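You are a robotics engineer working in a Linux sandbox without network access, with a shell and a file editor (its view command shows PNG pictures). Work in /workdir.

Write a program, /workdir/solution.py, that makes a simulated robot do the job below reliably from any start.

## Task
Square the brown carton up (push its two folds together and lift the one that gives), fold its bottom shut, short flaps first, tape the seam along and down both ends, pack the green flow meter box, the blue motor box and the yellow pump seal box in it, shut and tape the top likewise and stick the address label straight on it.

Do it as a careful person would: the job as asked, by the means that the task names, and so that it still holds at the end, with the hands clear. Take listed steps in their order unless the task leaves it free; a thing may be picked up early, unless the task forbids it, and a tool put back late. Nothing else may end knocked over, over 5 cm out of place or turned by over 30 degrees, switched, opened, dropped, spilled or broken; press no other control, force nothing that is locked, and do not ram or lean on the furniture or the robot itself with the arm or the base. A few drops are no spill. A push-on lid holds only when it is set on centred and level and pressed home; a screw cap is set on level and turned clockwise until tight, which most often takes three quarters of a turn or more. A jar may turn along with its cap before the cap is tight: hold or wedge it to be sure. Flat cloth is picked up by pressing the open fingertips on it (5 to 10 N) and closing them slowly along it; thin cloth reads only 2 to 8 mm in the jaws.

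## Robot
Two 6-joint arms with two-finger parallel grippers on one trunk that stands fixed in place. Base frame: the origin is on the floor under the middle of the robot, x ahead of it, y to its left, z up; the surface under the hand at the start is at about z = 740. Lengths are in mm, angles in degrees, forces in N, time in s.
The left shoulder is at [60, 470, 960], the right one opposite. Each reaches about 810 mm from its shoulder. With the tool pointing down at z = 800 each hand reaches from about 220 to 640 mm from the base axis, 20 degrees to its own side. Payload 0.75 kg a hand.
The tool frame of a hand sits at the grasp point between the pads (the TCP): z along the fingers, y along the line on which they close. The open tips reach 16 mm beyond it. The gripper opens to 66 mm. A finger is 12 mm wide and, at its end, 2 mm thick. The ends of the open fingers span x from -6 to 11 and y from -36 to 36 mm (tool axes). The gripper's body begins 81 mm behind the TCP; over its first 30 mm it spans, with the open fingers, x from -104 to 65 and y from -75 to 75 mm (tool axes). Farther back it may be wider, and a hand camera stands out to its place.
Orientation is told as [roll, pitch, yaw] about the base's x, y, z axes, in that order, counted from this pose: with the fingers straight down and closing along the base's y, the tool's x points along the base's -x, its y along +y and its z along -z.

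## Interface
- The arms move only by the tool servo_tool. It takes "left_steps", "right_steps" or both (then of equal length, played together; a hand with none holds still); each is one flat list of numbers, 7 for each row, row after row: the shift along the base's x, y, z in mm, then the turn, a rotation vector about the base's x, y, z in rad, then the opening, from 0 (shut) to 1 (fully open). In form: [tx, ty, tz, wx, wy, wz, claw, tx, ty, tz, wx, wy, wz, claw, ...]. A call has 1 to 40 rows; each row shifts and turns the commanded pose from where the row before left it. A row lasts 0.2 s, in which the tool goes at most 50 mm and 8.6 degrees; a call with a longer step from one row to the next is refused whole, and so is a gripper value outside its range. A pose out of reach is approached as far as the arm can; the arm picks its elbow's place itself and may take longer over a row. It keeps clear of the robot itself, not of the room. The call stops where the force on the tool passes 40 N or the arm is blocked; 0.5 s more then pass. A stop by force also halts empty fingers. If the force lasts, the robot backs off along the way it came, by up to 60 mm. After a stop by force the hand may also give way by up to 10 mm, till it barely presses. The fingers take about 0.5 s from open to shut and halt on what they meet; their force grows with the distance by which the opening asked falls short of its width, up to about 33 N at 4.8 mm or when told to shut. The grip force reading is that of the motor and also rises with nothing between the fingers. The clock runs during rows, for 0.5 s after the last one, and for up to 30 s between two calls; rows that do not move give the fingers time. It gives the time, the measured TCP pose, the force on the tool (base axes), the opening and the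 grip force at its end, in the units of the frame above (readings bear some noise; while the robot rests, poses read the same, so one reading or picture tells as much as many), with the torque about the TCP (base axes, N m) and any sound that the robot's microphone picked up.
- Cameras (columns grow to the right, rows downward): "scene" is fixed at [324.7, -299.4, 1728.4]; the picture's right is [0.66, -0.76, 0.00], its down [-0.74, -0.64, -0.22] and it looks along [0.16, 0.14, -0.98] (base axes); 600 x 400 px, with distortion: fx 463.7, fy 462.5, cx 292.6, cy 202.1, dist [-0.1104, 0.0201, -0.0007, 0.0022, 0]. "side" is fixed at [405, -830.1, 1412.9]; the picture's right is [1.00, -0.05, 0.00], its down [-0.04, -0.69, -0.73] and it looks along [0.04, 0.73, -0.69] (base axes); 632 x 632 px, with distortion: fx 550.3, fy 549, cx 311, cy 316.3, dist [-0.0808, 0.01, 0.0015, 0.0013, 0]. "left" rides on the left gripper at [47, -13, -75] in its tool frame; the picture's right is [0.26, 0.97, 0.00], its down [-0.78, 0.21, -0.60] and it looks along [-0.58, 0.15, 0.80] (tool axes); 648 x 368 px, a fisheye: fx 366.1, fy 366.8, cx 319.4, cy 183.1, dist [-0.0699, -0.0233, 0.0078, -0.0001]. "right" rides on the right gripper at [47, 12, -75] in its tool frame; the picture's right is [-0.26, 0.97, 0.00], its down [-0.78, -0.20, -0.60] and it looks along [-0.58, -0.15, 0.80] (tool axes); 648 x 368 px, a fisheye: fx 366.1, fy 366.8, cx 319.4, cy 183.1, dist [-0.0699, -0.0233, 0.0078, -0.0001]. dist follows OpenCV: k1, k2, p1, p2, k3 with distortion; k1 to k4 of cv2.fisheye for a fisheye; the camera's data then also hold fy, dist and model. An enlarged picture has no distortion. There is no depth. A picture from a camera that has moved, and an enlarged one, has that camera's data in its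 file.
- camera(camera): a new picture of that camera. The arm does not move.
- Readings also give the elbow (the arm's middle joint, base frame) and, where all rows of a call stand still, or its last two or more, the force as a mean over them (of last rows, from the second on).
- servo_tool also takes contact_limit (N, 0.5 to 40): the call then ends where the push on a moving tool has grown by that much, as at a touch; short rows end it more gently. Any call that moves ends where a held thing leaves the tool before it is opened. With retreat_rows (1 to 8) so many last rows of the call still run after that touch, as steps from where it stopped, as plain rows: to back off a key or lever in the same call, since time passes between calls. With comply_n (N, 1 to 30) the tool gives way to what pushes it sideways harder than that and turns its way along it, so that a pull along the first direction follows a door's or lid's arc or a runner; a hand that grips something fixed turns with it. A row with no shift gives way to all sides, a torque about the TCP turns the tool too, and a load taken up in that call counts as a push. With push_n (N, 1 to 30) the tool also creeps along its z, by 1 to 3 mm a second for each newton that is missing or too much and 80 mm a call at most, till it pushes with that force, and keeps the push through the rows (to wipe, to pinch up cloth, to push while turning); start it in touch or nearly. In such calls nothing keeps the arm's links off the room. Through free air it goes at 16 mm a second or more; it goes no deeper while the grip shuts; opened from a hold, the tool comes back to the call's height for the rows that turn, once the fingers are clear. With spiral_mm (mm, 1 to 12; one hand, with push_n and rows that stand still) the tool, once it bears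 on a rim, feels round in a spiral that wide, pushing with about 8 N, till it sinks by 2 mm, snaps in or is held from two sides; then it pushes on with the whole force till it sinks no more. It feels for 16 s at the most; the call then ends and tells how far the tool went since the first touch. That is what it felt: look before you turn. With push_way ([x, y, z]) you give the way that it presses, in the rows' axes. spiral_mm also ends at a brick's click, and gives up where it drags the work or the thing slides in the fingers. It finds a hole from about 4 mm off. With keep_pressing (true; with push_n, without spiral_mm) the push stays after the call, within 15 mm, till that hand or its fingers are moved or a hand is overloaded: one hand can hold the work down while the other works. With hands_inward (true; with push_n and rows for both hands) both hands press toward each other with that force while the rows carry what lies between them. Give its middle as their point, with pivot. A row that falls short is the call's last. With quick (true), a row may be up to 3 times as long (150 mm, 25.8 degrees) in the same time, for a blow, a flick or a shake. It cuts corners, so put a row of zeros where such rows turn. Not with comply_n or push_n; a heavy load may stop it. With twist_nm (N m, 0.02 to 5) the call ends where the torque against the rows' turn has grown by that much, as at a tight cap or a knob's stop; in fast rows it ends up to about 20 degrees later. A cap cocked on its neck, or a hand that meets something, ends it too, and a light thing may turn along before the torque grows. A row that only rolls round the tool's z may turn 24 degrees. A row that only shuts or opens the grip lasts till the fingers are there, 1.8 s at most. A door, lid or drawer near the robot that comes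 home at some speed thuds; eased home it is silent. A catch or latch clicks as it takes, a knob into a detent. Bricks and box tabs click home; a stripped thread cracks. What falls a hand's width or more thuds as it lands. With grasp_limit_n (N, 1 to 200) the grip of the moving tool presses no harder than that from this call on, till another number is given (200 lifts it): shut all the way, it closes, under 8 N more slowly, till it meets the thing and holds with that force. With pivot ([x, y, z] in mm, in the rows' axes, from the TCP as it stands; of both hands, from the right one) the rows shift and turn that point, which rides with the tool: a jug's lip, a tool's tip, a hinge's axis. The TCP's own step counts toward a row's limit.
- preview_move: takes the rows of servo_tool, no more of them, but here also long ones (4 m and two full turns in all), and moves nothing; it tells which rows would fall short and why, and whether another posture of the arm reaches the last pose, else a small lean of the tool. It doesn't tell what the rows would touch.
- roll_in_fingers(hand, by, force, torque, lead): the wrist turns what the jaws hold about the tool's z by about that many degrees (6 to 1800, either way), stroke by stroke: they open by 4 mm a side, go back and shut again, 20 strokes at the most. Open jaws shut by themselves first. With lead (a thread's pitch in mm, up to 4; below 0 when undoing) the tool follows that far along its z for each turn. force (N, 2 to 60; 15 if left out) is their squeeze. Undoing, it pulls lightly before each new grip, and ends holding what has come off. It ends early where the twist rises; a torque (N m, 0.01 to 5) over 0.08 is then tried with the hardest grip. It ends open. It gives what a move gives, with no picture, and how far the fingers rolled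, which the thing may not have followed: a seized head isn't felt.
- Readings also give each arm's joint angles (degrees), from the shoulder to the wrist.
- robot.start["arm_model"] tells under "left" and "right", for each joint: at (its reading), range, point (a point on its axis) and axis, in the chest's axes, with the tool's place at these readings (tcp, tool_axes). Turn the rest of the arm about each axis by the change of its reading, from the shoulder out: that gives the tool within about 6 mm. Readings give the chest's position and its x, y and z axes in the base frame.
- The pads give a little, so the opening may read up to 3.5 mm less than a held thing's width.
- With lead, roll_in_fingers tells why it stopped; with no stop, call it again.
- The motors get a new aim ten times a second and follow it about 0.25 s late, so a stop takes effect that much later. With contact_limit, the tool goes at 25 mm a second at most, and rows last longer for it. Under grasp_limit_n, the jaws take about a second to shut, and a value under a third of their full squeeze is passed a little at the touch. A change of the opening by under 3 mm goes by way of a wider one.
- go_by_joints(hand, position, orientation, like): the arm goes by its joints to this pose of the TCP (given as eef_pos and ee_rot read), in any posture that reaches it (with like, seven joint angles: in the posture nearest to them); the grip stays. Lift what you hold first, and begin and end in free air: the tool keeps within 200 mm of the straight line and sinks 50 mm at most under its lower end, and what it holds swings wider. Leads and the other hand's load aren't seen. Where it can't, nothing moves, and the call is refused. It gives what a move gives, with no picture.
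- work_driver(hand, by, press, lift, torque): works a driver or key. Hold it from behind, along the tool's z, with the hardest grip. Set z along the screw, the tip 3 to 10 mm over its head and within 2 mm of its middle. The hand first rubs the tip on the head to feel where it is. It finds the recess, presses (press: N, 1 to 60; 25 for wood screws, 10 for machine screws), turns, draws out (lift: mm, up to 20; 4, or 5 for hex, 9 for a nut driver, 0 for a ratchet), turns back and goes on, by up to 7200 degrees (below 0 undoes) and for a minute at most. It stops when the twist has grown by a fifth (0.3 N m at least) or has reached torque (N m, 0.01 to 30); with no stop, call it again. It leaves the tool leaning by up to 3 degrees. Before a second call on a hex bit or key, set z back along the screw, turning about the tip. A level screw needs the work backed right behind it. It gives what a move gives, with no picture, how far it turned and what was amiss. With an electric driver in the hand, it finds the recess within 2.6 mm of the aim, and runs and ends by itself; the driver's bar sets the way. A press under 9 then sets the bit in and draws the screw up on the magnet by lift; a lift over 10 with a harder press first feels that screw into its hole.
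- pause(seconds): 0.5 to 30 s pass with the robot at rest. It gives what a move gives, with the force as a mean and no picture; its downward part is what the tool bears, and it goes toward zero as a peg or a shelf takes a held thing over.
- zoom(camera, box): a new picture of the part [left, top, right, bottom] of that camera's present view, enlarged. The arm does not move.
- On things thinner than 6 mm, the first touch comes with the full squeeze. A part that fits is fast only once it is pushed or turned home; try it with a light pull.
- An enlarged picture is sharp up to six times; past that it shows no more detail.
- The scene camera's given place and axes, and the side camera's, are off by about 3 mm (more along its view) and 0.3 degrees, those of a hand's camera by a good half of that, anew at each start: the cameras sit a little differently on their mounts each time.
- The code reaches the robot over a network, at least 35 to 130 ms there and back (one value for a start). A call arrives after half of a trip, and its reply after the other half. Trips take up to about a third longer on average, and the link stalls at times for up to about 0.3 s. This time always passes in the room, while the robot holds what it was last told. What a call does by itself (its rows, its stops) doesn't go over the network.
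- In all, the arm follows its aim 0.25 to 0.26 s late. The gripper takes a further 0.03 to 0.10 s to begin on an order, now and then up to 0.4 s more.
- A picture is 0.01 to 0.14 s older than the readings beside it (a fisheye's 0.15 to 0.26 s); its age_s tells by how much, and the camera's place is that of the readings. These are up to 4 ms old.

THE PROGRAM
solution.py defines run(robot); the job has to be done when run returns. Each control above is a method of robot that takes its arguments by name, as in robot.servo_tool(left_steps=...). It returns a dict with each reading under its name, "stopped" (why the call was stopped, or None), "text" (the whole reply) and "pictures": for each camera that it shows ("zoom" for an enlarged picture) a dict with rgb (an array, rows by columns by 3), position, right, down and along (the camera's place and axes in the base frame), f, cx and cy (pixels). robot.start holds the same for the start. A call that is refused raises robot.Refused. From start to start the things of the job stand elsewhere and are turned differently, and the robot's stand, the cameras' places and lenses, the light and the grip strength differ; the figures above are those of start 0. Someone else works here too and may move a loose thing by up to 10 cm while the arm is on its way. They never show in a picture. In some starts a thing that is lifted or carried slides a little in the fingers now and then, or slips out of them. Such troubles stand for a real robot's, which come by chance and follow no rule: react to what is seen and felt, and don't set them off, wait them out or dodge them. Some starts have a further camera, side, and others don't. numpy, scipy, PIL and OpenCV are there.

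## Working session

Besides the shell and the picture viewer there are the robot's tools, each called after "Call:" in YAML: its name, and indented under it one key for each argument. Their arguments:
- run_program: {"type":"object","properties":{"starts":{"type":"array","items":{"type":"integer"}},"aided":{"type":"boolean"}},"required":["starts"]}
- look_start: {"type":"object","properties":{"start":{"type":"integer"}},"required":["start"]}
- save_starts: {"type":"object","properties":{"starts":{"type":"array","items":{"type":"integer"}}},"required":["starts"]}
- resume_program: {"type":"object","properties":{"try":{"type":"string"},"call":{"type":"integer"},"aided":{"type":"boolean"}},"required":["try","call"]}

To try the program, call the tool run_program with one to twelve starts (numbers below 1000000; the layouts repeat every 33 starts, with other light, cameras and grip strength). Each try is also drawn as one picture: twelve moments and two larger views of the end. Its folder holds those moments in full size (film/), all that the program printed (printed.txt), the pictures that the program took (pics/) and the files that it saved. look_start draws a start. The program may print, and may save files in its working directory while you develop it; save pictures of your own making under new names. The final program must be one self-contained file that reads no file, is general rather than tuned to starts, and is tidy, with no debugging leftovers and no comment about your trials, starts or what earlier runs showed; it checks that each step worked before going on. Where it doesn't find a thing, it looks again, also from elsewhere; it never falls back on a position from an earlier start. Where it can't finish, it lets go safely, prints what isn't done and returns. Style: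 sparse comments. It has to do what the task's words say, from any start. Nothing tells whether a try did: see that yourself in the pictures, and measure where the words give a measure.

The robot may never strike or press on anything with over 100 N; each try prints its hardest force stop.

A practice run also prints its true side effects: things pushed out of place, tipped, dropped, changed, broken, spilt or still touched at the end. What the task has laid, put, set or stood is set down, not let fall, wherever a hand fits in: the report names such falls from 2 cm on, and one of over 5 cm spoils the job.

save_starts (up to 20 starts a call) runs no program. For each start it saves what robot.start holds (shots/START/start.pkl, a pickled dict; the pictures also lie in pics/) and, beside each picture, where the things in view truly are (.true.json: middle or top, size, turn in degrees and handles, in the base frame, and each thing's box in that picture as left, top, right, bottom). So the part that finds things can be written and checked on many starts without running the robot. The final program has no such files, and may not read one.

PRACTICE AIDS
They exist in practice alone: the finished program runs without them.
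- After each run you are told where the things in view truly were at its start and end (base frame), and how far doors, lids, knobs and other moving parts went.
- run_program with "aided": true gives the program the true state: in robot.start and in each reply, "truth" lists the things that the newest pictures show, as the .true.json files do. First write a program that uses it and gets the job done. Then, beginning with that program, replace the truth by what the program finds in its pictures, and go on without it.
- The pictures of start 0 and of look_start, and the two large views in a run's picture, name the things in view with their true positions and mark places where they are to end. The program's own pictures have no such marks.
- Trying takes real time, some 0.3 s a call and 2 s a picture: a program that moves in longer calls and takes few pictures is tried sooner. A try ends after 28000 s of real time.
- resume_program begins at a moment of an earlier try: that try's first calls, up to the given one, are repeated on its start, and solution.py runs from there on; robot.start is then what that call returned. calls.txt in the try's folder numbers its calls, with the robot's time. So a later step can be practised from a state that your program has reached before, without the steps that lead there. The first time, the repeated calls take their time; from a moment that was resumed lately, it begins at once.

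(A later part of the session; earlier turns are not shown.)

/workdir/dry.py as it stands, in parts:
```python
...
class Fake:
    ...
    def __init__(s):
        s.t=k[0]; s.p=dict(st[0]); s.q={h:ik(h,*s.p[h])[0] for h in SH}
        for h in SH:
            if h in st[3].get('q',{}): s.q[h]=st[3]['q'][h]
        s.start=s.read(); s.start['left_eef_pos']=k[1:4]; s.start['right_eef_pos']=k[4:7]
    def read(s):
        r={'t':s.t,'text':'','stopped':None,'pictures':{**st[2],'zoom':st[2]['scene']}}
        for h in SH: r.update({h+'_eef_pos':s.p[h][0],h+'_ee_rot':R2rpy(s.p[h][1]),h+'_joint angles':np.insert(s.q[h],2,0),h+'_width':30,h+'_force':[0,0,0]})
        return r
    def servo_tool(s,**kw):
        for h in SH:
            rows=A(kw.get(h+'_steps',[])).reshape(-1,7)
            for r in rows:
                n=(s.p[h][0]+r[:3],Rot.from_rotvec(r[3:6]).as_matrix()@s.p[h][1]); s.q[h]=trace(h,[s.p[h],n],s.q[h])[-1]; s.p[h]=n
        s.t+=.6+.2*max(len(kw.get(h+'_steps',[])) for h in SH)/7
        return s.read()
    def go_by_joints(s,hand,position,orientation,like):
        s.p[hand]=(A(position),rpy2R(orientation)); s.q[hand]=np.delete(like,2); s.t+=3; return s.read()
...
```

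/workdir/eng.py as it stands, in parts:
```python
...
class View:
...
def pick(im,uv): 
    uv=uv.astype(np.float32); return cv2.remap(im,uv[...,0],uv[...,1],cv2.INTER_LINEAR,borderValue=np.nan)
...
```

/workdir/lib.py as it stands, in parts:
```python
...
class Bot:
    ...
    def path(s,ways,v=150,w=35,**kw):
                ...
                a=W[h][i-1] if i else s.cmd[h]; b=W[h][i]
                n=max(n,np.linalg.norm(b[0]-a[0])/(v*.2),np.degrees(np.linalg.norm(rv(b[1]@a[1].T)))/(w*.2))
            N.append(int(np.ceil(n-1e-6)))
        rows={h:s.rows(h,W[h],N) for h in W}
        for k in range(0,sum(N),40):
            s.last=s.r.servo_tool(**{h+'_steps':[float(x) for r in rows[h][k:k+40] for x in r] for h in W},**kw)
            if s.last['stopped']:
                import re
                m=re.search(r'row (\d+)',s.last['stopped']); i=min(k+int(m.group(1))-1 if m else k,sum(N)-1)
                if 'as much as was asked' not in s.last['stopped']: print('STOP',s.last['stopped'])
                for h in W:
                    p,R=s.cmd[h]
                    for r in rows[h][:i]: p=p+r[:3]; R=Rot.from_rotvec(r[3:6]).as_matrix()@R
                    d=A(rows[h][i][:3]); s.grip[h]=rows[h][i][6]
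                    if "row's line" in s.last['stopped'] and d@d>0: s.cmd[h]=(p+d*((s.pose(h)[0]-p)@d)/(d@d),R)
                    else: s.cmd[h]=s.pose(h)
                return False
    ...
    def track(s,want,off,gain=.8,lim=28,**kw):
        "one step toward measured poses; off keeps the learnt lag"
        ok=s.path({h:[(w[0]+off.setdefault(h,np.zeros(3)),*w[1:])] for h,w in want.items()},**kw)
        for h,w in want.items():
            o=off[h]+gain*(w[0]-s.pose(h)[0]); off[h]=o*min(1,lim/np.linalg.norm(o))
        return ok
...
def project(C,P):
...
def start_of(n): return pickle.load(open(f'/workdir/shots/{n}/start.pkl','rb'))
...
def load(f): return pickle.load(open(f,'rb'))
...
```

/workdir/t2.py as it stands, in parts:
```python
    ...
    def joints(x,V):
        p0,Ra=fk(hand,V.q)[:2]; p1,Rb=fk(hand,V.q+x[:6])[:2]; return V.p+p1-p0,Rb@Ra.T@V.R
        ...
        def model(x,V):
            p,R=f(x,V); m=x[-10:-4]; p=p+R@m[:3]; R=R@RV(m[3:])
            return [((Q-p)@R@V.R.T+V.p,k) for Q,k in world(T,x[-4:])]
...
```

View /workdir/v/a.png

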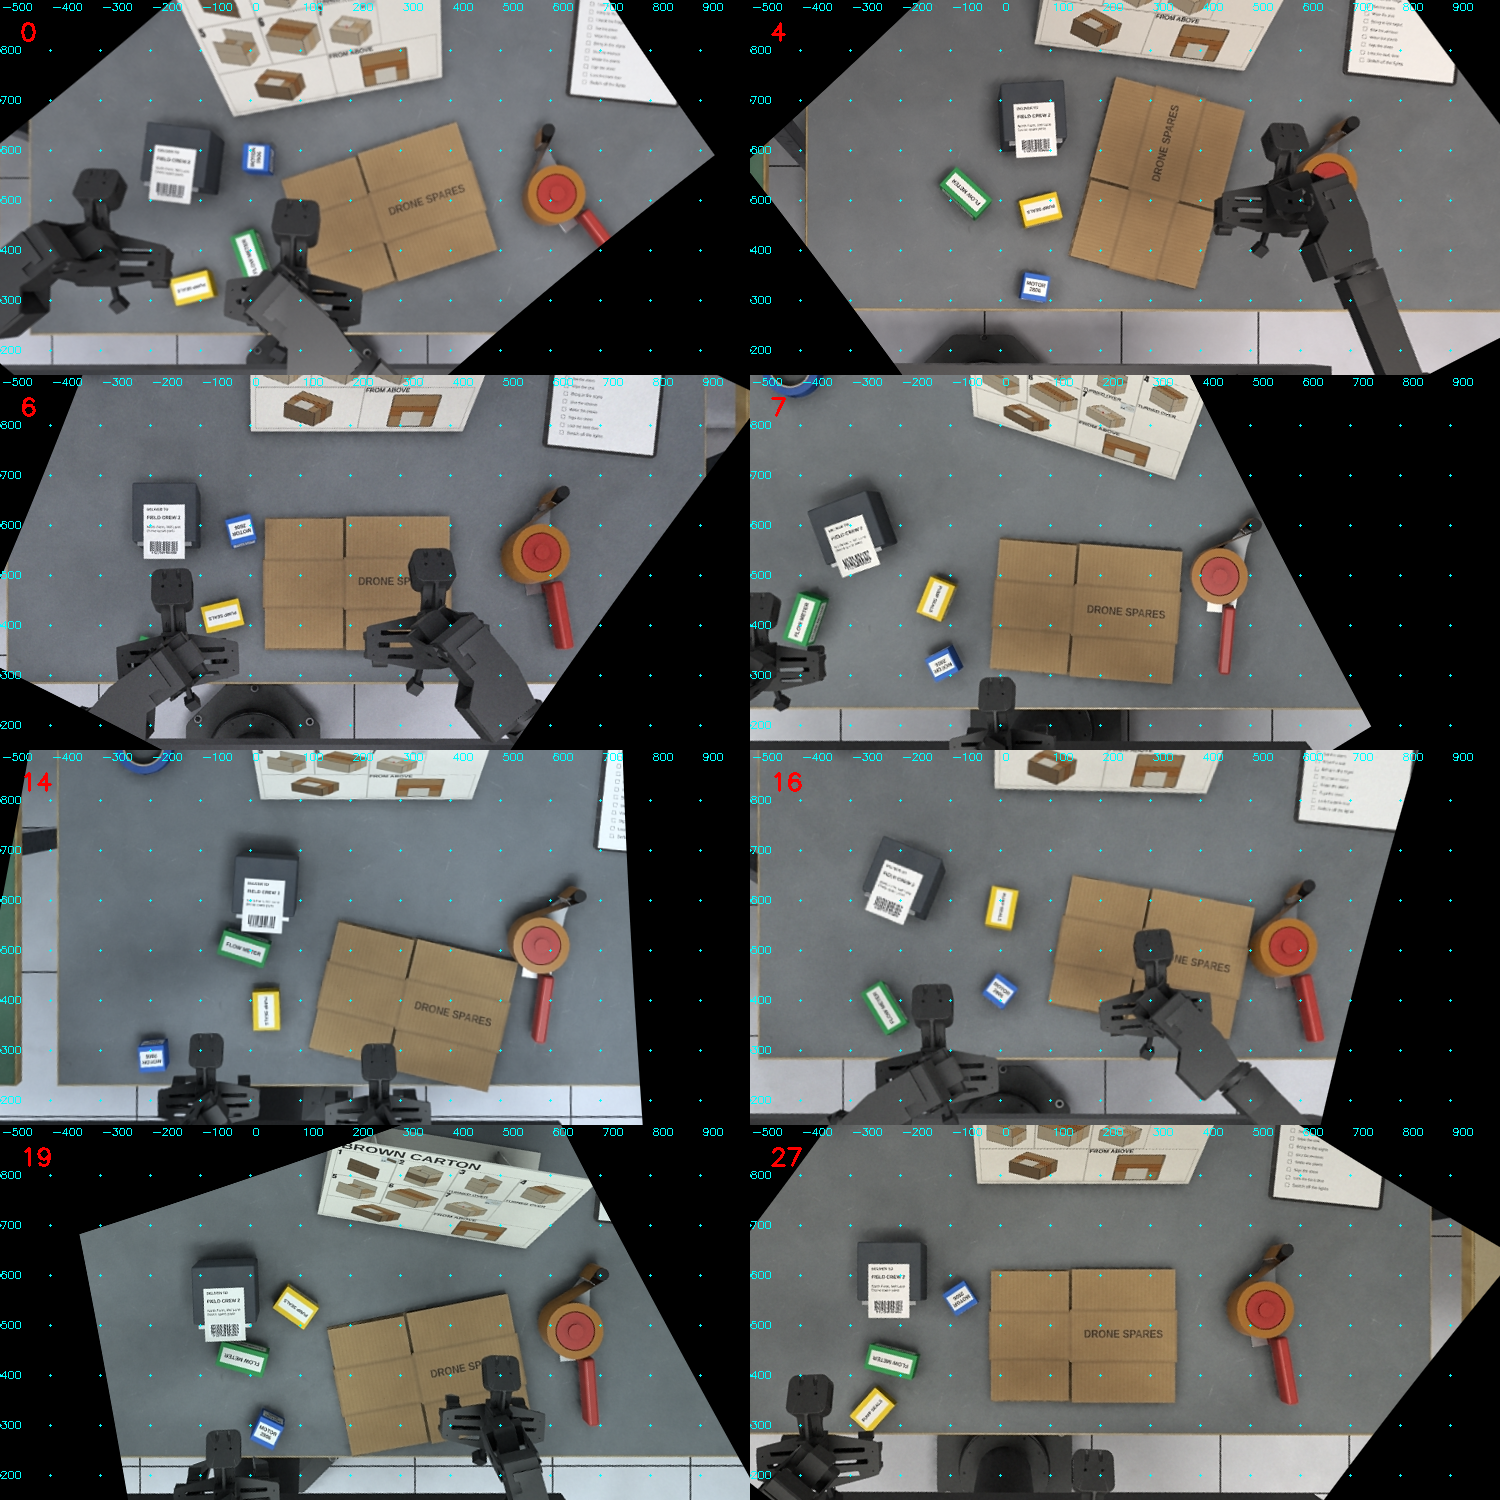

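```bash
cd /workdir; grep -h -o "STOP.*" runs/*/printed.txt | cut -c1-400 | sort | uniq -c | sort -rn | head -8; head -c 1500 runs/057_start5/calls.txt; echo; grep -l "row's line" -r runs/*/*.txt | head -3; ls runs/057_start5
cat > t1.py <<'E'
from eng import *
from stats import things
for s in range(33):
    P=start_of(s)['pictures']; out=[]
    for k in('scene','side'):
        C=P[k]; V=View(C)
        xs=np.arange(190,400,2.); ys=np.arange(-800,400,10.)
        G=np.stack([*np.meshgrid(xs,ys),np.full((len(ys),len(xs)),740.)],-1)
        L=pick(V.lum,project(C,G)); g=np.abs(L[:,4:]-L[:,:-4]); sc=np.nanmean(np.minimum(g,.4),0)
        j=np.nanargmax(sc); 
        xs2=np.arange(330,700,10.); ys2=np.arange(250,800,2.)
        G=np.stack([*np.meshgrid(xs2,ys2,indexing='ij'),np.full((len(xs2),len(ys2)),740.)],-1)
        L=pick(V.lum,project(C,G)); g=np.abs(L[:,4:]-L[:,:-4]); s2=np.nan_to_num(np.minimum(g,.25)).mean(0)
        out.append(f"{int(C['position'][2])} edge {xs[j+2]:.0f} ({sc[j]:.2f}) left {ys2[np.argmax(s2)+2]:.0f} ({s2.max():.2f})")
    print(s,' | '.join(out))
E
./py t1.py 2>/dev/null
```

```text
      1 STOP stopped in row 7 (right hand): the force on the tool passed its limit at 40 N (the readings are from after the stop); the commanded pose is now the measured one
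      1 STOP stopped in row 7 (right hand): the force on the tool changed by as much as was asked; the commanded pose now lies on the row's line, as far along as the tool got
      1 STOP stopped in row 6 (right hand): the force on the tool passed its limit at 42 N (the readings are from after the stop); the commanded pose is now the measured one
      1 STOP stopped in row 6 (right hand): the force on the tool passed its limit at 41 N (the readings are from after the stop); the commanded pose is now the measured one
      1 STOP stopped in row 6 (right hand): the force on the tool passed its limit at 40 N (the readings are from after the stop); the commanded pose is now the measured one
      1 STOP stopped in row 5 (right hand): the force on the tool passed its limit at 41 N (the readings are from after the stop); the commanded pose is now the measured one
      1 STOP stopped in row 5 (left hand): the force on the tool changed by as much as was asked; the commanded pose now lies on the row's line, as far along as the tool got
      1 STOP stopped in row 3 (right hand): the force on the tool passed its limit at 42 N (the readings are from after the stop); the commanded pose is now the measured one
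1 0.1 s camera
2 4.0 s servo_tool
3 5.7 s servo_tool
4 7.8 s servo_tool
5 9.6 s servo_tool
6 11.1 s servo_tool
7 12.5 s servo_tool
8 14.5 s servo_tool
9 15.9 s servo_tool
10 19.6 s servo_tool
11 20.7 s pause
12 20.8 s camera
13 21.9 s pause
14 23.2 s servo_tool
15 26.8 s servo_tool
16 28.2 s servo_tool
17 30.3 s servo_tool
18 32.1 s servo_tool
19 33.5 s servo_tool
20 34.8 s servo_tool
21 34.9 s camera
22 36.0 s pause
23 37.2 s servo_tool
24 38.9 s servo_tool
25 40.7 s servo_tool
26 42.5 s servo_tool
27 44.3 s servo_tool
28 44.4 s camera
29 45.6 s pause
30 45.7 s camera
31 46.8 s pause
32 48.2 s servo_tool
33 49.9 s servo_tool
34 51.8 s servo_tool
35 51.9 s camera
36 53.2 s servo_tool
37 54.4 s servo_tool
38 55.6 s servo_tool
39 56.6 s servo_tool
40 57.7 s servo_tool
41 58.7 s servo_tool
42 59.8 s pause
43 61.1 s servo_tool
44 66.1 s servo_tool
45 67.7 s servo_tool
46 68.9 s servo_tool
47 75.9 s servo_tool
48 78.8 s servo_tool
49 79.8 s servo_tool
50 81.5 s servo_tool
51 81.6 s camera
52 82.7 s pause
53 83.8 s pause
54 83.9 s camera
55 85.1 s pause
56 86.3 s servo_tool
57 90.1 s servo_tool
58 91.2 s servo_tool
59 92.6 s servo_tool
60 93.6 s servo_tool
61 94.8 s servo_tool
62 96.2 s servo_tool
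63 97.3 s servo_tool
64 98.1 s servo_tool
65 98.2 s zoom
66 99.3 s pause
67 99.5 s camera
68 100.6 s pause
69 126.2 s pause
70 128.1 s servo_tool
71 131.8 s pause
72 133.8 s servo_tool
73 164.4 s pause
74 166.0 s servo_tool
75 169.6 s pause
76 171.1 s servo_tool
77 172.2 s pause
78 172.3 
runs/006_start5/printed.txt
runs/015_start5/printed.txt
a.pkl
a.png
b.pkl
b.png
c.pkl
c.png
calls.txt
d.pkl
d.png
film
film.png
log.pkl
pics
printed.txt
solution.py
0 1728 edge 234 (0.24) left 520 (0.12) | 1412 edge 236 (0.37) left 458 (0.24)
1 1243 edge 260 (0.38) left 302 (0.01) | 1774 edge 232 (0.28) left 264 (0.06)
2 1248 edge 236 (0.36) left 254 (0.03) | 2129 edge 228 (0.22) left 440 (0.18)
3 1388 edge 278 (0.31) left 568 (0.22) | 1767 edge 234 (0.28) left 492 (0.18)
4 1435 edge 210 (0.22) left 374 (0.17) | 1977 edge 282 (0.24) left 392 (0.14)
5 1790 edge 200 (0.15) left 510 (0.22) | 1846 edge 238 (0.23) left 446 (0.16)
6 1233 edge 210 (0.36) left 512 (0.24) | 1781 edge 286 (0.25) left 484 (0.13)
7 1829 edge 234 (0.25) left 586 (0.17) | 2165 edge 234 (0.26) left 652 (0.25)
8 1169 edge 222 (0.36) left 486 (0.10) | 1777 edge 226 (0.33) left 496 (0.17)
9 1224 edge 226 (0.21) left 460 (0.16) | 1856 edge 236 (0.26) left 434 (0.17)
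10 1072 edge 226 (0.37) left 254 (0.02) | 1678 edge 232 (0.28) left 254 (0.04)
11 1746 edge 232 (0.25) left 538 (0.21) | 1329 edge 206 (0.26) left 260 (0.06)
12 1098 edge 236 (0.38) left 534 (0.05) | 1731 edge 230 (0.30) left 644 (0.18)
13 1221 edge 220 (0.25) left 548 (0.09) | 2085 edge 280 (0.27) left 604 (0.21)
14 1863 edge 228 (0.29) left 390 (0.20) | 2179 edge 230 (0.32) left 386 (0.25)
15 1067 edge 230 (0.37) left 430 (0.06) | 1798 edge 236 (0.30) left 484 (0.20)
16 1239 edge 284 (0.29) left 258 (0.08) | 1849 edge 284 (0.24) left 554 (0.24)
17 1237 edge 280 (0.16) left 258 (0.05) | 2161 edge 278 (0.32) left 508 (0.24)
18 1119 edge 210 (0.20) left 430 (0.06) | 1766 edge 202 (0.12) left 526 (0.16)
19 1701 edge 214 (0.31) left 464 (0.16) | 2000 edge 236 (0.32) left 268 (0.01)
20 1168 edge 282 (0.34) left 604 (0.05) | 1755 edge 284 (0.21) left 286 (0.09)
21 1734 edge 200 (0.37) left 464 (0.18) | 2055 edge 230 (0.33) left 384 (0.15)
22 1767 edge 212 (0.26) left 470 (0.21) | 2100 edge 230 (0.36) left 378 (0.21)
23 1801 edge 234 (0.24) left 562 (0.18) | 1547 edge 196 (0.36) left 322 (0.04)
24 1771 edge 202 (0.11) left 512 (0.18) | 2109 edge 196 (0.11) left 438 (0.12)
25 2039 edge 220 (0.20) left 562 (0.21) | 2039 edge 230 (0.24) left 566 (0.18)
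26 1116 edge 268 (0.38) left 264 (0.03) | 1803 edge 234 (0.27) left 254 (0.01)
27 1136 edge 216 (0.30) left 470 (0.05) | 1796 edge 284 (0.36) left 532 (0.22)
28 1849 edge 290 (0.18) left 570 (0.17) | 2177 edge 250 (0.37) left 562 (0.17)
29 2088 edge 210 (0.22) left 440 (0.15) | 1777 edge 234 (0.30) left 436 (0.16)
30 1147 edge 204 (0.32) left 254 (0.08) | 1757 edge 232 (0.26) left 280 (0.08)
31 1265 edge 222 (0.25) left 496 (0.19) | 1762 edge 234 (0.25) left 488 (0.22)
32 1177 edge 356 (0.10) left 254 (0.03) | 2162 edge 280 (0.26) left 488 (0.22)
```

```bash
cd /workdir; mkdir -p src
cat > src/a_geometry.py <<'E'
"""Squares, tapes, packs, shuts and labels the carton. Millimetres, degrees and newtons throughout."""
import copy
import itertools
import re
from collections import namedtuple

import cv2
import numpy as np

X, Y, Z = np.eye(3)
NONE = np.zeros(3)
HANDS = ("left", "right")
TABLE = 740.0


class Trouble(Exception):
    pass


# ---------------------------------------------------------------- geometry

def vec(*v):
    return np.array(v, float)


def norm(v):
    return float(np.linalg.norm(v))


def unit(v):
    return v / norm(v)


def sin(a):
    return np.sin(np.radians(a))


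def cos(a):
    return np.cos(np.radians(a))


def wrap(a, period=360):
    return (a + period / 2) % period - period / 2


def heading(v):
    return float(np.degrees(np.arctan2(v[1], v[0])))


def spin(v):
    return cv2.Rodrigues(np.radians(v))[0]


def turn(axis, angle):
    return spin(unit(axis) * angle)


def between(R0, R1):
    return np.degrees(cv2.Rodrigues(R1 @ R0.T)[0].ravel())


def axes(z, y):
    z = unit(z)
    y = unit(y - z * (y @ z))
    return np.column_stack([np.cross(y, z), y, z])


def down(head, tilt=0, roll=0):
    """The tool's axes with the fingers down, leaning by tilt so that they point toward the heading."""
    return turn(Z, head) @ turn(Y, -tilt) @ turn(Z, roll) @ np.diag([-1.0, 1, -1])


class Pose:
    def __init__(self, p, R=np.eye(3)):
        self.p, self.R = np.array(p, float), R
        self.u, self.v, self.w = R.T

    def __call__(self, u, v=0, w=0):
        return self.p + self.R @ (u, v, w)

    def __matmul__(self, other):
        return Pose(self(*other.p), self.R @ other.R)

    def __add__(self, shift):
        return Pose(self.p + shift, self.R)

    @property
    def yaw(self):
        return heading(self.u)

    def inverse(self):
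        return Pose(-self.p @ self.R, self.R.T)

    def world(self, points):
        return points @ self.R.T + self.p

    def local(self, points):
        return (points - self.p) @ self.R

    def toward(self, other, t):
        return Pose(self.p + (other.p - self.p) * t, spin(between(self.R, other.R) * t) @ self.R)


def level(x, y, z, yaw):
    return Pose((x, y, z), turn(Z, yaw))


def nudge(x):
    return Pose(x[:3], spin(x[3:6]))


def cuboid(size, middle=NONE):
    face = vec([-1, -1, 1], [1, -1, 1], [1, 1, 1], [-1, 1, 1])
    return np.array([np.roll(face * (1, 1, s), k, 1) for k in range(3) for s in (1, -1)]) * size / 2 + middle


def frustum(low, high, n):
    """Points through the solid between two rectangles, each given as (x0, x1, y0, y1, z)."""
    return np.array([(x, y, r[4]) for r in np.linspace(low, high, n[2])
                     for x in np.linspace(r[0], r[1], n[0]) for y in np.linspace(r[2], r[3], n[1])])


class Block:
    def __init__(self, pose, size):
        self.pose, self.size = pose, np.array(size, float)

    def gap(self, points):
        d = np.abs(self.pose.local(points)) - self.size / 2
        return float((np.linalg.norm(np.maximum(d, 0), axis=-1) + np.minimum(d.max(-1), 0)).min())

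    def points(self):
        a, b, c = self.size / 2
        n = np.clip(self.size // 25 + 2, 2, 12).astype(int)
        return self.pose.world(frustum((-a, a, -b, b, -c), (-a, a, -b, b, c), n))


def clearance(points, blocks):
    return min((b.gap(points) for b in blocks), default=1e3)

E
cat > src/b_arms.py <<'E'

# ---------------------------------------------------------------- the arms

UPPER, ELBOW_SET, FORE, HAND, TIP, JAW = 305.9, 11.31, 300.0, 199.7, 16.0, 66.0
REACH = 599.0
LIMITS = vec([-168, -98, 8, -168, -99, -168], [168, 66, 172, 168, 120, 168])
STIFFNESS = vec(70, 250, 180, 28, 45, 6.5) * np.pi / 180     # N m per degree
FRICTION = vec(0.27, 0.66, 0.5, 0.22, 0.15, 0.36)            # degrees by which a joint trails
SAG = vec(0, 3.3, 1.3, 5.3, 3.5, 0)                          # degrees per metre of lever
REST = vec(-25, -18, 112, 0, 80, 0)
BODY = [frustum((-22, 28, -76, 76, -78), (-22, 28, -76, 76, -110), (3, 8, 2)),
        frustum((28, 62, -28, 28, -74), (28, 62, -28, 28, -96), (2, 3, 2)),
        frustum((-119, -66, -27, 27, -92), (-119, -22, -27, 27, -138), (4, 3, 3)),
        frustum((-35, 35, -35, 35, -110), (-35, 35, -35, 35, -225), (3, 3, 5))]

Aim = namedtuple("Aim", "pose width force", defaults=(None, NONE))


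def tips(point, R, width=None, force=NONE):
    return Aim(Pose(point - TIP * R[:, 2], R), width, force)


def fingers(width):
    w = width / 2
    one = frustum((-6, 6, w, w + 2, TIP), (-28, 28, w, w + 30, -56), (3, 2, 7))
    return [one, one * (1, -1, 1)]


def reading(reply, hand):
    roll, pitch, yaw = reply[hand + "_ee_rot"]
    return Pose(reply[hand + "_eef_pos"], turn(Z, yaw) @ turn(Y, pitch) @ turn(X, roll) @ down(0))


class Arm:
    """One arm. Its true joint angles are the read ones plus a bias that is found from pictures."""

    def __init__(self, hand, reply):
        self.hand, self.side = hand, 1 if hand == "right" else -1
        self.shoulder = vec(*reply["arm_model"][hand]["point"][1]) + reply["chest position"]
        self.bias, self.mount, self.way = np.zeros(6), np.zeros(6), np.zeros(6)
        self.load, self.carried = 0.0, np.zeros((0, 3))
        self.read(reply)
        self.lens = self.told.inverse() @ camera_pose(reply["pictures"][hand])
        self.opening = self.width
        self.anchor()

    def read(self, reply):
        self.told = reading(reply, self.hand)
        self.q = np.delete(vec(*reply[self.hand + "_joint angles"]), 2)
        self.width = reply[self.hand + "_width"]

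    def chain(self, q):
        """The tool's pose, and a point and the axis of each joint."""
        waist = turn(Z, self.side * q[0])
        elbow = self.shoulder + waist @ (sin(q[1] + ELBOW_SET), 0, cos(q[1] + ELBOW_SET)) * UPPER
        fore = waist @ turn(Y, q[1] + q[2]) @ turn(Z, self.side * q[3])
        wrist = elbow + fore[:, 2] * FORE
        R = fore @ turn(Y, q[4]) @ turn(Z, self.side * q[5])
        return (Pose(wrist + R[:, 2] * HAND, R), vec(self.shoulder, self.shoulder, elbow, wrist, wrist, wrist),
                vec(Z * self.side, waist[:, 1], waist[:, 1], fore[:, 2] * self.side, fore[:, 1], R[:, 2] * self.side))

    def fk(self, q):
        return self.chain(q)[0]

    def stretch(self, pose):
        return norm(pose(0, 0, -HAND) - self.shoulder)

    def ik(self, pose, bend=1):
        """Joint angles with the wrist bent the given way, or None."""
        w = pose(0, 0, -HAND) - self.shoulder
        d = norm(w)
        if not 150 < d < REACH + 3:
            return None
        lift = 90 - np.degrees(np.arcsin(w[2] / d))
        upper = lift - np.degrees(np.arccos((UPPER ** 2 + d * d - FORE ** 2) / (2 * UPPER * d))) - ELBOW_SET
        fore = lift + np.degrees(np.arccos((FORE ** 2 + d * d - UPPER ** 2) / (2 * FORE * d)))
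        M = (turn(Z, heading(w)) @ turn(Y, fore)).T @ pose.R
        q = vec(self.side * heading(w), upper, fore - upper, self.side * heading(bend * M[:, 2]),
                bend * np.degrees(np.arccos(np.clip(M[2, 2], -1, 1))),
                self.side * heading(bend * M[2] * (-1, 1, 1)))
        return q if (q > LIMITS[0]).all() and (q < LIMITS[1]).all() and abs(q[4]) > 6 else None

    def lean(self, pose, limit=REACH - 6):
        """The pose, tilted away from the shoulder as far as the reach needs."""
        axis = np.cross(pose.p - self.shoulder, Z)
        for angle in range(0, 70, 2):
            leaning = Pose(pose.p, turn(axis, angle) @ pose.R)
            if self.stretch(leaning) < limit:
                break
        return leaning

    def corrected(self, told, q, bias):
        return self.fk(q + bias) @ self.fk(q).inverse() @ told

    @property
    def pose(self):
        return self.corrected(self.told, self.q, self.bias)

    @property
    def tip(self):
        return self.pose(0, 0, TIP)

    def cloud(self, width=None):
        return np.vstack(BODY + fingers(self.opening if width is None else width) + [self.carried])

    def give(self, q, force):
        """How far the joints' commands lie beyond q while the tool exerts the force, friction aside."""
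        pose, points, axis = self.chain(q)
        elbow, wrist, hand = points[2], points[3], pose(0, 0, 90 - HAND)
        masses = vec(hand, (elbow + wrist + hand) / 3, (wrist + hand) / 2, hand, hand, hand)
        lever = (np.cross(masses - points, -Z) * axis).sum(1) / 1000
        torque = (np.cross(pose.p - points, force + Z * self.load) * axis).sum(1) / 1000
        return torque / STIFFNESS - SAG * lever

    def anchor(self):
        """At rest in free air the readings tell where the command stands."""
        self.joints, self.force = self.q + self.bias, NONE
        self.drive = self.q + self.give(self.joints, NONE)
        self.sent = self.fk(self.drive + FRICTION * self.way)

    def command(self, q, force):
        drive = q - self.bias + self.give(q, force)
        self.way = np.clip(self.way + (drive - self.drive) / 0.08, -1, 1)
        self.joints, self.force, self.drive = q, force, drive
        return self.fk(drive + FRICTION * self.way)

    @property
    def goal(self):
        return self.fk(self.joints)


class Arms:
    def __init__(self, robot):
        self.robot = robot
        self.left, self.right = (Arm(hand, robot.start) for hand in HANDS)
        self.both = (self.left, self.right)
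        self.heard = ""

    def take(self, reply):
        for arm in self.both:
            arm.read(reply)
        self.heard += " ".join(re.findall(r"heard.*", reply["text"]))
        return reply

    def wait(self, seconds):
        self.take(self.robot.pause(seconds=seconds))

    def play(self, tracks, **options):
        """Runs lists of (joints, width, force), an entry to a row. False if the call was stopped."""
        poses = {arm: [arm.sent] + [arm.command(q, force) for q, _, force in track] for arm, track in tracks.items()}
        rows = {arm: [] for arm in tracks}
        for i in range(len(next(iter(tracks.values())))):
            steps = {arm: (P[i + 1].p - P[i].p, between(P[i].R, P[i + 1].R)) for arm, P in poses.items()}
            n = int(max(max(norm(shift) / 49.5, norm(angle) / 8.5) for shift, angle in steps.values())) + 1
            for arm, (shift, angle) in steps.items():
                rows[arm] += [np.r_[shift / n, np.radians(angle) / n, np.clip(tracks[arm][i][1] / JAW, 0, 1)]] * n
        for first in range(0, len(next(iter(rows.values()))), 40):
            steps = {arm.hand + "_steps": np.ravel(r[first:first + 40]).tolist() for arm, r in rows.items()}
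            stopped = self.take(self.robot.servo_tool(**steps, **options))["stopped"]
            if stopped:
                found = re.search(r"row (\d+)", stopped)
                for arm, r in rows.items():
                    self.halted(arm, r[:first + (int(found[1]) if found else 1)], "row's line" in stopped)
                if "as was asked" not in stopped:
                    raise Trouble("the %s" % stopped.split(";")[0].replace("stopped", "arm stopped", 1))
                return False
        for arm in tracks:
            arm.sent, arm.opening = poses[arm][-1], tracks[arm][-1][1]
        return True

    @staticmethod
    def halted(arm, rows, on_line):
        sent = arm.sent
        for row in rows:
            sent = Pose(sent.p + row[:3], spin(np.degrees(row[3:6])) @ sent.R)
        line = rows[-1][:3]
        arm.anchor()
        arm.opening = rows[-1][6] * JAW
        arm.sent = sent + line * ((arm.told.p - sent.p) @ line) / (line @ line + 1e-9) if on_line else arm.told

    def move(self, left=None, right=None, speed=120, rate=36, **options):
        """Takes each hand along straight lines through its aims. Lists for two hands are played together."""
        ways = {arm: way if isinstance(way, list) else [way] for arm, way in zip(self.both, (left, right)) if way}
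        last = {arm: Aim(arm.goal, arm.opening, arm.force) for arm in ways}
        tracks = {arm: [] for arm in ways}
        for i in range(max(map(len, ways.values()))):
            aims = {arm: way[min(i, len(way) - 1)] for arm, way in ways.items()}
            n = int(max(max(norm(a.pose.p - last[arm].pose.p) / speed, norm(a.force - last[arm].force) / 25,
                            norm(between(last[arm].pose.R, a.pose.R)) / rate) for arm, a in aims.items()) * 5) + 1
            for arm, aim in aims.items():
                was = last[arm]
                last[arm] = aim = aim._replace(width=was.width if aim.width is None else aim.width)
                for t in np.arange(1, n + 1) / n:
                    q = arm.ik(arm.lean(was.pose.toward(aim.pose, t), REACH), np.sign(arm.joints[4]))
                    if q is None or np.abs(q - (tracks[arm][-1][0] if tracks[arm] else arm.joints)).max() > 60:
                        raise Trouble("the %s hand cannot reach %s" % (arm.hand, aim.pose.p.round()))
                    tracks[arm].append((q, aim.width, was.force + (aim.force - was.force) * t))
        return self.play(tracks, **options)

    def go(self, arm, way, **options):
        return self.move(**{arm.hand: way}, **options)

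    def glide(self, left=None, right=None, within=None, **options):
        """A move that ends in free air; with a tolerance, what is left of the error is taken out."""
        ways = {arm: way for arm, way in zip(self.both, (left, right)) if way}
        for _ in range(3):
            self.move(**{arm.hand: way for arm, way in ways.items()}, **options)
            goals = {arm: arm.goal for arm in ways}
            for arm in ways:
                arm.anchor()
            ways = {arm: Aim(g) for arm, g in goals.items() if within and norm(g.p - arm.pose.p) > within}
            if not ways:
                break

    def fly(self, arm, way, **options):
        self.glide(**{arm.hand: way}, **options)

    def sweep(self, routes, speed=210, rate=38):
        """Takes arms through lists of joint angles, in free air."""
        tracks = {arm: [] for arm in routes}
        for arm, route in routes.items():
            for q0, q1 in zip([arm.joints] + route, route):
                P = [arm.fk(q) for q in np.linspace(q0, q1, 6)]
                n = int(25 * max(max(norm(b.p - a.p) / speed, norm(between(a.R, b.R)) / rate)
                                 for a, b in zip(P, P[1:]))) + 1
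                tracks[arm] += [(q, arm.opening, NONE) for q in np.linspace(q0, q1, n + 1)[1:]]
        n = max(map(len, tracks.values())) + 1
        self.play({arm: track + track[-1:] * (n - len(track)) for arm, track in tracks.items()})
        for arm in routes:
            arm.anchor()

    def hop(self, arm, q):
        """Goes to the joint angles through the straight wrist, which the servo does not cross."""
        arm.way = np.sign(q - arm.joints)
        pose = arm.command(q, NONE)
        R = pose.R @ down(0)
        angles = [heading(R[2, :0:-1]), -float(np.degrees(np.arcsin(R[2, 0]))), heading(R[:, 0])]
        self.take(self.robot.go_by_joints(hand=arm.hand, position=pose.p.tolist(), orientation=angles,
                                          like=np.insert(q, 2, 0).tolist()))
        arm.anchor()

    def grip(self, arm, width):
        self.play({arm: [(arm.joints, width, arm.force)] * 2})
        return arm.width

    def touch(self, arm, way, force=4, speed=25):
        """Moves until something pushes back, and stays there without pressing."""
        met = not self.go(arm, Aim(arm.goal + way), speed=speed, contact_limit=force)
        if met:
            self.go(arm, Aim(arm.goal, None, unit(way)))
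        return met

E
cat > src/c_sight.py <<'E'

# ---------------------------------------------------------------- pictures

# hue, its tolerance, and the strengths of colour between which a pixel begins to count and counts fully
COLOURS = {"brown": (-58, 15, 0, 0.37), "tape": (-59, 12, 0.44, 0.68), "yellow": (-82, 13, 0, 0.8),
           "green": (-147, 28, 0, 0.7), "blue": (133, 25, 0, 0.55), "red": (-6, 22, 0, 0.75)}
RIM = np.linspace(0, 1, 11)[:, None]
Fit = namedtuple("Fit", "x share length")


def camera_pose(picture):
    return Pose(picture["position"], axes(vec(*picture["along"]), vec(*picture["down"])))


def ramp(value, low, high):
    return np.clip((value - low) / (high - low), 0, 1)


def sample(image, uv):
    uv = uv.astype(np.float32)
    return cv2.remap(image, uv[..., 0], uv[..., 1], cv2.INTER_LINEAR, borderValue=np.nan)


def grey_of(rgb):
    """The colour cast and the brightness of the grey that fills most of a picture."""
    p = rgb.reshape(-1, 3)[::7] + 8.0
    tint, cast = np.log(p[:, ::2] / p[:, 1:2]), np.zeros(2)
    for radius in (0.2, 0.12, 0.08, 0.05):
        grey = (p[:, 1] > 50) & (p.max(1) < 250) & (np.linalg.norm(tint - cast, axis=1) < radius)
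        if grey.sum() < 50:
            return cast, np.median(p[:, 1])
        cast = np.median(tint[grey], 0)
    return cast, np.percentile(p[grey, 1], 60)


class View:
    def __init__(self, name, picture, grey=None):
        self.name, self.data, self.told = name, picture, camera_pose(picture)
        self.pose, self.grey, self.maps = self.told, grey or grey_of(picture["rgb"]), {}
        p = cv2.GaussianBlur(picture["rgb"].astype(np.float32), (0, 0), 0.7) + 8
        tint = np.log(p[..., ::2] / p[..., 1:2]) - self.grey[0]
        self.hue, self.strength = np.degrees(np.arctan2(tint[..., 1], tint[..., 0])), np.linalg.norm(tint, axis=-1)
        self.light = (p[..., 1] / self.grey[1]).astype(np.float32)
        self.clear = np.ones_like(self.light)

    def map(self, colour):
        if colour not in self.maps:
            if colour == "white":
                m = ramp(self.light, 1.1, 1.7) * ramp(self.strength, 0.3, 0.15)
            else:
                hue, tolerance, low, high = COLOURS[colour]
                m = ramp(self.strength, low, high) * ramp(np.abs(wrap(self.hue - hue)), tolerance + 4, tolerance - 4)
            self.maps[colour] = m.astype(np.float32)
        return self.maps[colour]

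    def project(self, points, pose=None):
        q, d = (pose or self.pose).local(points), self.data
        r = np.hypot(q[..., 0], q[..., 1]) + 1e-9
        angle = np.arctan2(r, q[..., 2])
        if d.get("model") == "fisheye":
            t = np.minimum(angle, 1.25)
            out = t * np.polyval([*d["dist"][::-1], 1], t * t) + angle - t
        else:
            out = np.tan(np.minimum(angle, 1.0))
        x, y = q[..., 0] / r * out, q[..., 1] / r * out
        if d.get("model") == "radial":
            k1, k2, p1, p2, k3 = d["dist"]
            s = np.polyval([k3, k2, k1, 1], out ** 2)
            x, y = (x * s + 2 * p1 * x * y + p2 * (out ** 2 + 2 * x * x),
                    y * s + 2 * p2 * x * y + p1 * (out ** 2 + 2 * y * y))
        return np.stack([d["cx"] + d["f"] * x, d["cy"] + d.get("fy", d["f"]) * y], -1)

    def hide(self, points):
        points = points[self.pose.local(points)[:, 2] > 15]
        if len(points) > 2:
            hull = cv2.convexHull(self.project(points).astype(np.int32))
            cv2.fillConvexPoly(self.clear, hull, 0)
            cv2.polylines(self.clear, [hull], True, 0, 5)

    def at(self, colour, points):
        """How much of the colour shows at these points; nan where they are not in sight."""
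        uv = self.project(points)
        return np.where(sample(self.clear, uv) > 0.5, sample(self.map(colour), uv), np.nan)


def seen(views, colour, points):
    values = np.array([view.at(colour, points) for view in views])
    count = np.isfinite(values).sum(0)
    return np.where(count > 0, np.nansum(values, 0) / np.maximum(count, 1), np.nan)


def grid(xs, ys, z):
    return np.stack(np.meshgrid(xs, ys, [z], indexing="ij"), -1)[:, :, 0].astype(float)


def blobs(views, colour, z, close):
    """Patches of a colour in the plane at height z, the largest first, as (area, middle, sides, yaw)."""
    points = grid(np.arange(190, 730, 3), np.arange(-850, 520, 3), z)
    mask = (np.nan_to_num(seen(views, colour, points)) > 0.55).astype(np.uint8)
    mask = cv2.morphologyEx(mask, cv2.MORPH_CLOSE, np.ones((close, close), np.uint8))
    mask = cv2.morphologyEx(mask, cv2.MORPH_OPEN, np.ones((3, 3), np.uint8))
    found = []
    for contour in cv2.findContours(mask, cv2.RETR_EXTERNAL, cv2.CHAIN_APPROX_NONE)[0]:
        middle, sides, yaw = cv2.minAreaRect(points[contour[:, 0, 1], contour[:, 0, 0], :2].astype(np.float32))
        found.append((cv2.contourArea(contour) * 9, middle, sorted(sides)[::-1], yaw + 90 * (sides[1] > sides[0])))
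    return sorted(found, reverse=True)


def rims(quads):
    return quads[:, :, None] * (1 - RIM) + np.roll(quads, -1, 1)[:, :, None] * RIM


def outline(view, pose, quads, colour, span):
    """Matches a model's outline with the nearest border of its colour, within span millimetres."""
    points = rims(quads)
    uv = view.project(points, pose)
    mask = np.zeros_like(view.light)
    for polygon in uv.reshape(len(quads), -1, 2):
        cv2.fillPoly(mask, [(polygon * 8).astype(np.int32)], 1, shift=3)
    along = np.gradient(uv, axis=2)
    length = np.linalg.norm(along, axis=-1) + 1e-9
    normal = along[..., ::-1] * (1, -1) / length[..., None]
    normal *= np.sign(((uv - uv.mean((1, 2), keepdims=True)) * normal).sum(-1))[..., None]
    scale = np.linalg.norm(points - pose.p, axis=-1).ravel() / view.data["f"]
    uv, normal = uv.reshape(-1, 2), normal.reshape(-1, 2)
    across = uv[:, None] + normal[:, None] * vec(-2.5, 2.2)[:, None]
    inside, outside = sample(mask, across).T
    usable = (inside > 0.5) & (outside < 0.3) & (sample(view.clear, across).min(1) > 0.5)
    i = np.flatnonzero(usable & np.tile((RIM[:, 0] > 0) & (RIM[:, 0] < 1), len(quads) * 4))
    if not len(i):
        return None
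    step, k = np.maximum(0.5, span / scale[i] / 12), np.arange(-12, 13)
    line = uv[i, None] + normal[i, None] * (np.arange(-16, 17) * step[:, None])[..., None]
    shade = sample(view.map(colour), line)
    drop = np.nan_to_num(sum(shade[:, 4 - j:29 - j] - shade[:, 4 + j:29 + j] for j in range(1, 5)) / 4)
    drop = np.maximum(drop, 0) * (sample(view.clear, line)[:, 6:31] > 0.5)
    best = np.argmax(drop * (1 - (k / 17) ** 2), 1)
    top = drop[np.arange(len(i)), best]
    peak = np.maximum(drop - 0.6 * top[:, None], 0) * (np.abs(np.arange(25) - best[:, None]) < 4) + 1e-9 * (k == 0)
    border = uv[i] + normal[i] * (peak @ k / peak.sum(1) * step)[:, None]
    return i, normal[i] * scale[i, None], border, ramp(top, 0.2, 0.45), length.ravel()[i] * scale[i]


def fit(views, model, guess, spread, spans=(24, 16, 10, 6, 4, 4), placed=lambda x, view: view.pose):
    """Adjusts x until the outlines of model(x), a list of (quads, colour), lie on those in the pictures."""
    guess, spread = np.array(guess, float), np.array(spread, float)
    x = guess.copy()
    for span in spans:
        trials = [x] + [x + d for d in np.diag(spread * 0.02)]
        models = [[(rims(quads).reshape(-1, 3), quads, colour) for quads, colour in model(t)] for t in trials]
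        errors, weights, lengths = [], [], []
        for view in views:
            poses = [placed(t, view) for t in trials]
            for part, (_, quads, colour) in enumerate(models[0]):
                match = outline(view, poses[0], quads, colour, span)
                if match:
                    i, normal, border, weight, length = match
                    local = np.array([pose.local(m[part][0][i]) for pose, m in zip(poses, models)])
                    errors.append(((view.project(local, Pose(NONE)) - border) * normal).sum(-1))
                    weights.append(weight)
                    lengths.append(length)
        if not errors:
            return Fit(x, 0.0, 0.0)
        errors, weight, length = np.hstack(errors), np.hstack(weights), np.hstack(lengths)
        slope, step, soft = (errors[1:] - errors[0]) / 0.02, np.zeros(len(x)), span / 3.5
        for _ in range(5):
            error = errors[0] + step @ slope
            weighted = slope * weight * length / 8 / (1 + (error / soft) ** 2) ** 2 / max(soft, 1.5) ** 2
            step = np.linalg.solve(weighted @ slope.T + np.eye(len(x)), -weighted @ errors[0] - (x - guess) / spread)
        x = x + step * spread
    good = length @ ((weight > 0.3) & (np.abs(error) < 3))
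    return Fit(x, good / length.sum(), good)

E
cat > src/d_things.py <<'E'

# ---------------------------------------------------------------- the things

LONG, SHORT, CARD, FLAP = 105.0, 80.0, 3.5, 81.5     # half the inner length and width, thickness, flap length
LONG_HINGE, SHORT_HINGE = 50.5, 47.2                 # above the middle of the walls
FLAT = 2.3                                           # the angle between the walls of the flat carton
BOXES = {"green": (95.0, 48.0, 38.0), "yellow": (75.0, 52.0, 28.0), "blue": (50.0, 50.0, 40.0)}
LABEL, FEEDER_TOP = (100.0, 76.0), TABLE + 75
ROLL, ROLLER, HANDLE = vec(36.5, 9.5, 0), vec(141.5, -50.5, 0), vec(-90.5, -17, 0)
PLATFORM = Block(Pose((-115, 0, 700)), (600, 1400, 270))
TABLE_TOP = Block(Pose((700, 0, TABLE - 100)), (1000, 3000, 200))


def carton(shear=0, upper=(0, 0, 0, 0), lower=(0, 0, 0, 0)):
    """Outer faces about the middle of the walls. Flaps, inward from upright: +v, far, -v, near; None leaves one out."""
    side = vec(sin(shear), cos(shear), 0) * SHORT
    corners = [side - X * LONG, side + X * LONG, X * LONG - side, -X * LONG - side]
    quads = []
    for i, (a, b) in enumerate(zip(corners, corners[1:] + corners[:1])):
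        along = unit(b - a)
        out = np.cross(Z, along)
        hinge = SHORT_HINGE if i % 2 else LONG_HINGE
        quads.append(vec(a - Z * hinge, b - Z * hinge, b + Z * hinge, a + Z * hinge) + out * CARD)
        for up, angle in ((Z, upper[i]), (-Z, lower[i])):
            if angle is not None:
                flap, face = (up * cos(angle) - out * sin(angle)) * FLAP, out * cos(angle) + up * sin(angle)
                c, d = a + along * 2, b - along * 2
                quads.append(vec(c, d, d + flap, c + flap) + up * hinge + face * CARD)
    return np.array(quads)


def lying(base, angle):
    """The middle of a carton that lies on the wall whose middle is over base, its bottom flaps toward -v."""
    return base @ Pose((SHORT * cos(angle), 0, CARD + SHORT * sin(angle)), turn(X, 90))


def disc(middle, radius, height):
    ring = vec(*[(cos(a), sin(a), 0) for a in range(0, 361, 20)]) * radius + middle
    up = Z * height / 2
    sides = [(a - up, b - up, b + up, a + up) for a, b in zip(ring, ring[1:])]
    return vec(*sides, *[(middle + s, *(ring[i:i + 3] + s)) for i in range(0, 18, 2) for s in (up, -up)])


GUN = [(disc(ROLL + Z * 26, 36, 2), "red"), (cuboid((125, 24, 28), HANDLE), "red"), (disc(ROLL, 53, 50), "tape")]


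def gun_model(pose):
    return [(pose.world(quads), colour) for quads, colour in GUN]


def box_model(colour, size, x):
    return [(level(x[0], x[1], TABLE + size[2] / 2, x[2]).world(cuboid(size)), colour)]


def lying_model(x):
    return [(lying(level(x[0], x[1], TABLE, x[2]), x[3]).world(carton(90 - x[3])), "brown")]


def label_model(x):
    return [(level(*x).world(cuboid((*LABEL, 0))[:1]), "white")]


def best_fit(views, model, guesses, spread, **options):
    return max((fit(views, model, guess, spread, **options) for guess in guesses), key=lambda f: f.share * f.length)


def each_and_all(views):
    return [views] + [[view] for view in views] * (len(views) > 1)


def find_box(views, colour, near=None):
    """The box as a Block, whichever face it lies on, or None."""
    a, b, c = BOXES[colour]
    if near:
        found = fit(views, lambda x: box_model(colour, near.size, x), (*near.pose.p[:2], near.pose.yaw), (20, 20, 20))
        if found.share > 0.7 and found.length > 90:
            return Block(level(*found.x[:2], near.pose.p[2], found.x[2]), near.size)
    for some in each_and_all(views):
        for _, middle, _, yaw in [p for p in blobs(some, colour, TABLE + c * 0.7, 7) if 500 < p[0] < 14000][:2]:
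            fits = [(best_fit(views, lambda x: box_model(colour, size, x),
                              [(*middle, yaw + d) for d in (0, 30, 60, 90, 120, 150)], (20, 20, 25)), size, bonus)
                    for size, bonus in (((a, b, c), 0.1), ((a, c, b), 0), ((b, c, a), 0))]
            found, size, _ = max(fits, key=lambda f: f[0].share + f[2])
            if found.share > 0.55 and found.length > 90:
                return Block(level(*found.x[:2], TABLE + size[2] / 2, found.x[2]), size)
    return None


def find_flat(views):
    """x, y, yaw and wall angle of the flat carton, or None."""
    for some in each_and_all(views):
        for _, middle, _, yaw in [p for p in blobs(some, "brown", TABLE + 8, 3) if p[0] > 25000][:1]:
            yaws = [wrap(yaw + d + 70, 180) - 70 for d in (0, -15, 15, 90)]
            guesses = [(middle[0] - 80 * cos(a), middle[1] - 80 * sin(a), a, FLAT) for a in yaws]
            found = best_fit(views, lying_model, guesses, (40, 40, 20, 0.5), spans=(50, 40, 30, 20, 12, 7, 4))
            if found.share > 0.55 and found.length > 450:
                return found.x
    return None


def find_gun(views):
    for some in each_and_all(views):
        for _, middle, _, _ in [p for p in blobs(some, "red", TABLE + 56, 3) if p[0] > 1500 and p[2][0] < 100][:2]:
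            guesses = [(*(middle - (turn(Z, a) @ ROLL)[:2]), a) for a in range(-60, 61, 15)]
            found = best_fit(views, lambda x: gun_model(level(x[0], x[1], TABLE + 29, x[2])), guesses, (20, 20, 15))
            pose = level(found.x[0], found.x[1], TABLE + 29, found.x[2])
            handle = seen(views, "red", pose.world(grid(np.arange(-140, -35, 10), [HANDLE[1]], 14)))
            if found.share > 0.45 and np.nansum(handle) > 2.5:
                return pose
    return None


def find_label(views):
    """The label on its feeder, with u pointing into the feeder, or None."""
    for some in each_and_all(views):
        for _, middle, _, yaw in [p for p in blobs(some, "white", FEEDER_TOP, 9) if 4000 < p[0] < 10500][:3]:
            found = best_fit(views, label_model, [(*middle, FEEDER_TOP, yaw + d) for d in (0, 90)], (15, 15, 0.5, 15))
            if found.share > 0.6 and found.length > 200:
                return level(*found.x[:3], wrap(found.x[3], 180))
    return None


def find_edge(views):
    """The x of the table's near edge: the last long straight border before the plain top."""
    xs = np.arange(196, 380, 2)
    points = grid(xs, np.arange(-760, 360, 8), TABLE)
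    steps = []
    for view in views:
        uv = view.project(points)
        light = np.where(sample(view.clear, uv) > 0.5, sample(view.light, uv), np.nan)
        steps.append(np.abs(np.log(light[4:] / light[:-4])))
    steps = np.hstack(steps)
    count = np.isfinite(steps).sum(1)
    share = (np.nan_to_num(steps) > 0.12).sum(1) / np.maximum(count, 40)
    border = np.flatnonzero(share > max(0.45, 0.7 * share.max()))
    return float(xs[border[-1]]) + 2 if len(border) else None

E
cat > mk <<'E'
#!/bin/bash
cd /workdir; cat src/*.py > main.py; python3 -m pyflakes main.py 2>/dev/null || python3 -c "import ast;ast.parse(open('main.py').read())"
E
chmod +x mk; ./mk; cat py
cat > t1.py <<'E'
from main import *
import pickle, lib
D=pickle.load(open('runs/060_start5/fr.pkl','rb')) if 0 else None
import glob
s=lib.start_of(5)
arms={h:Arm(h,s) for h in HANDS}
for h,a in arms.items(): print(a.shoulder,a.fk(a.q).p-a.told.p,between(a.fk(a.q).R,a.told.R),a.ik(a.told)-a.q,a.ik(a.fk(a.q*[1,1,1,1,-1,1]+[0,0,0,30,30,0]),-1),a.lens.p,a.fk(REST).p)
E=[]
for f in glob.glob('runs/060*/fr.pkl'):
    R=[]
    for h,i,q0,q1,r,r2,_,_ in pickle.load(open(f,'rb')):
        R.append([*(r2-(q1-arms[h].give(q1,NONE)-FRICTION*np.sign(q1-q0))),*np.sign(q1-q0)])
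    R=np.array(R); print(f,R[:,:6].mean(0),R[:,:6].std(0),(R[:,:6]*R[:,6:]).mean(0))
E
./py t1.py
```

```text
#!/bin/bash
PYTHONPATH=/workdir:$PYTHONPATH exec python3 "$@"
[ 60.1 470.1 960.2] [-0.14 -0.25  0.39] [-0.03 -0.09  0.09] [-0.01 -0.07  0.19 -0.05 -0.19  0.09] [ 52.8  21.   75.7  30.  -54.6  52.5] [ 47.37 -11.16 -74.73] [ 317.95  590.34 1044.48]
[  60.1 -469.9  960.2] [0.51 0.17 0.19] [ 0.02 -0.08 -0.1 ] [ 0.02 -0.14  0.22 -0.01 -0.16  0.12] [ 26.    6.9  95.6  30.  -48.7  25.7] [ 47.48  12.3  -75.49] [ 317.95 -590.14 1044.48]
runs/060_start2/fr.pkl [-0.29 -0.06 -1.55  0.56  1.46 -0.56] [0.42 0.79 1.57 0.86 1.63 1.12] [ 0.02 -0.1  -0.08 -0.12 -0.01  0.03]
runs/060_start11/fr.pkl [-0.16  0.01 -1.66  0.72  1.34 -0.61] [0.49 0.78 1.32 0.79 1.3  1.18] [ 0.08 -0.08  0.04 -0.18 -0.02  0.16]
runs/060_start40/fr.pkl [-0.28 -0.18 -1.24  0.89  0.87 -0.78] [0.41 0.74 1.1  0.79 0.89 1.07] [ 0.05 -0.06 -0.   -0.15  0.03  0.08]
```

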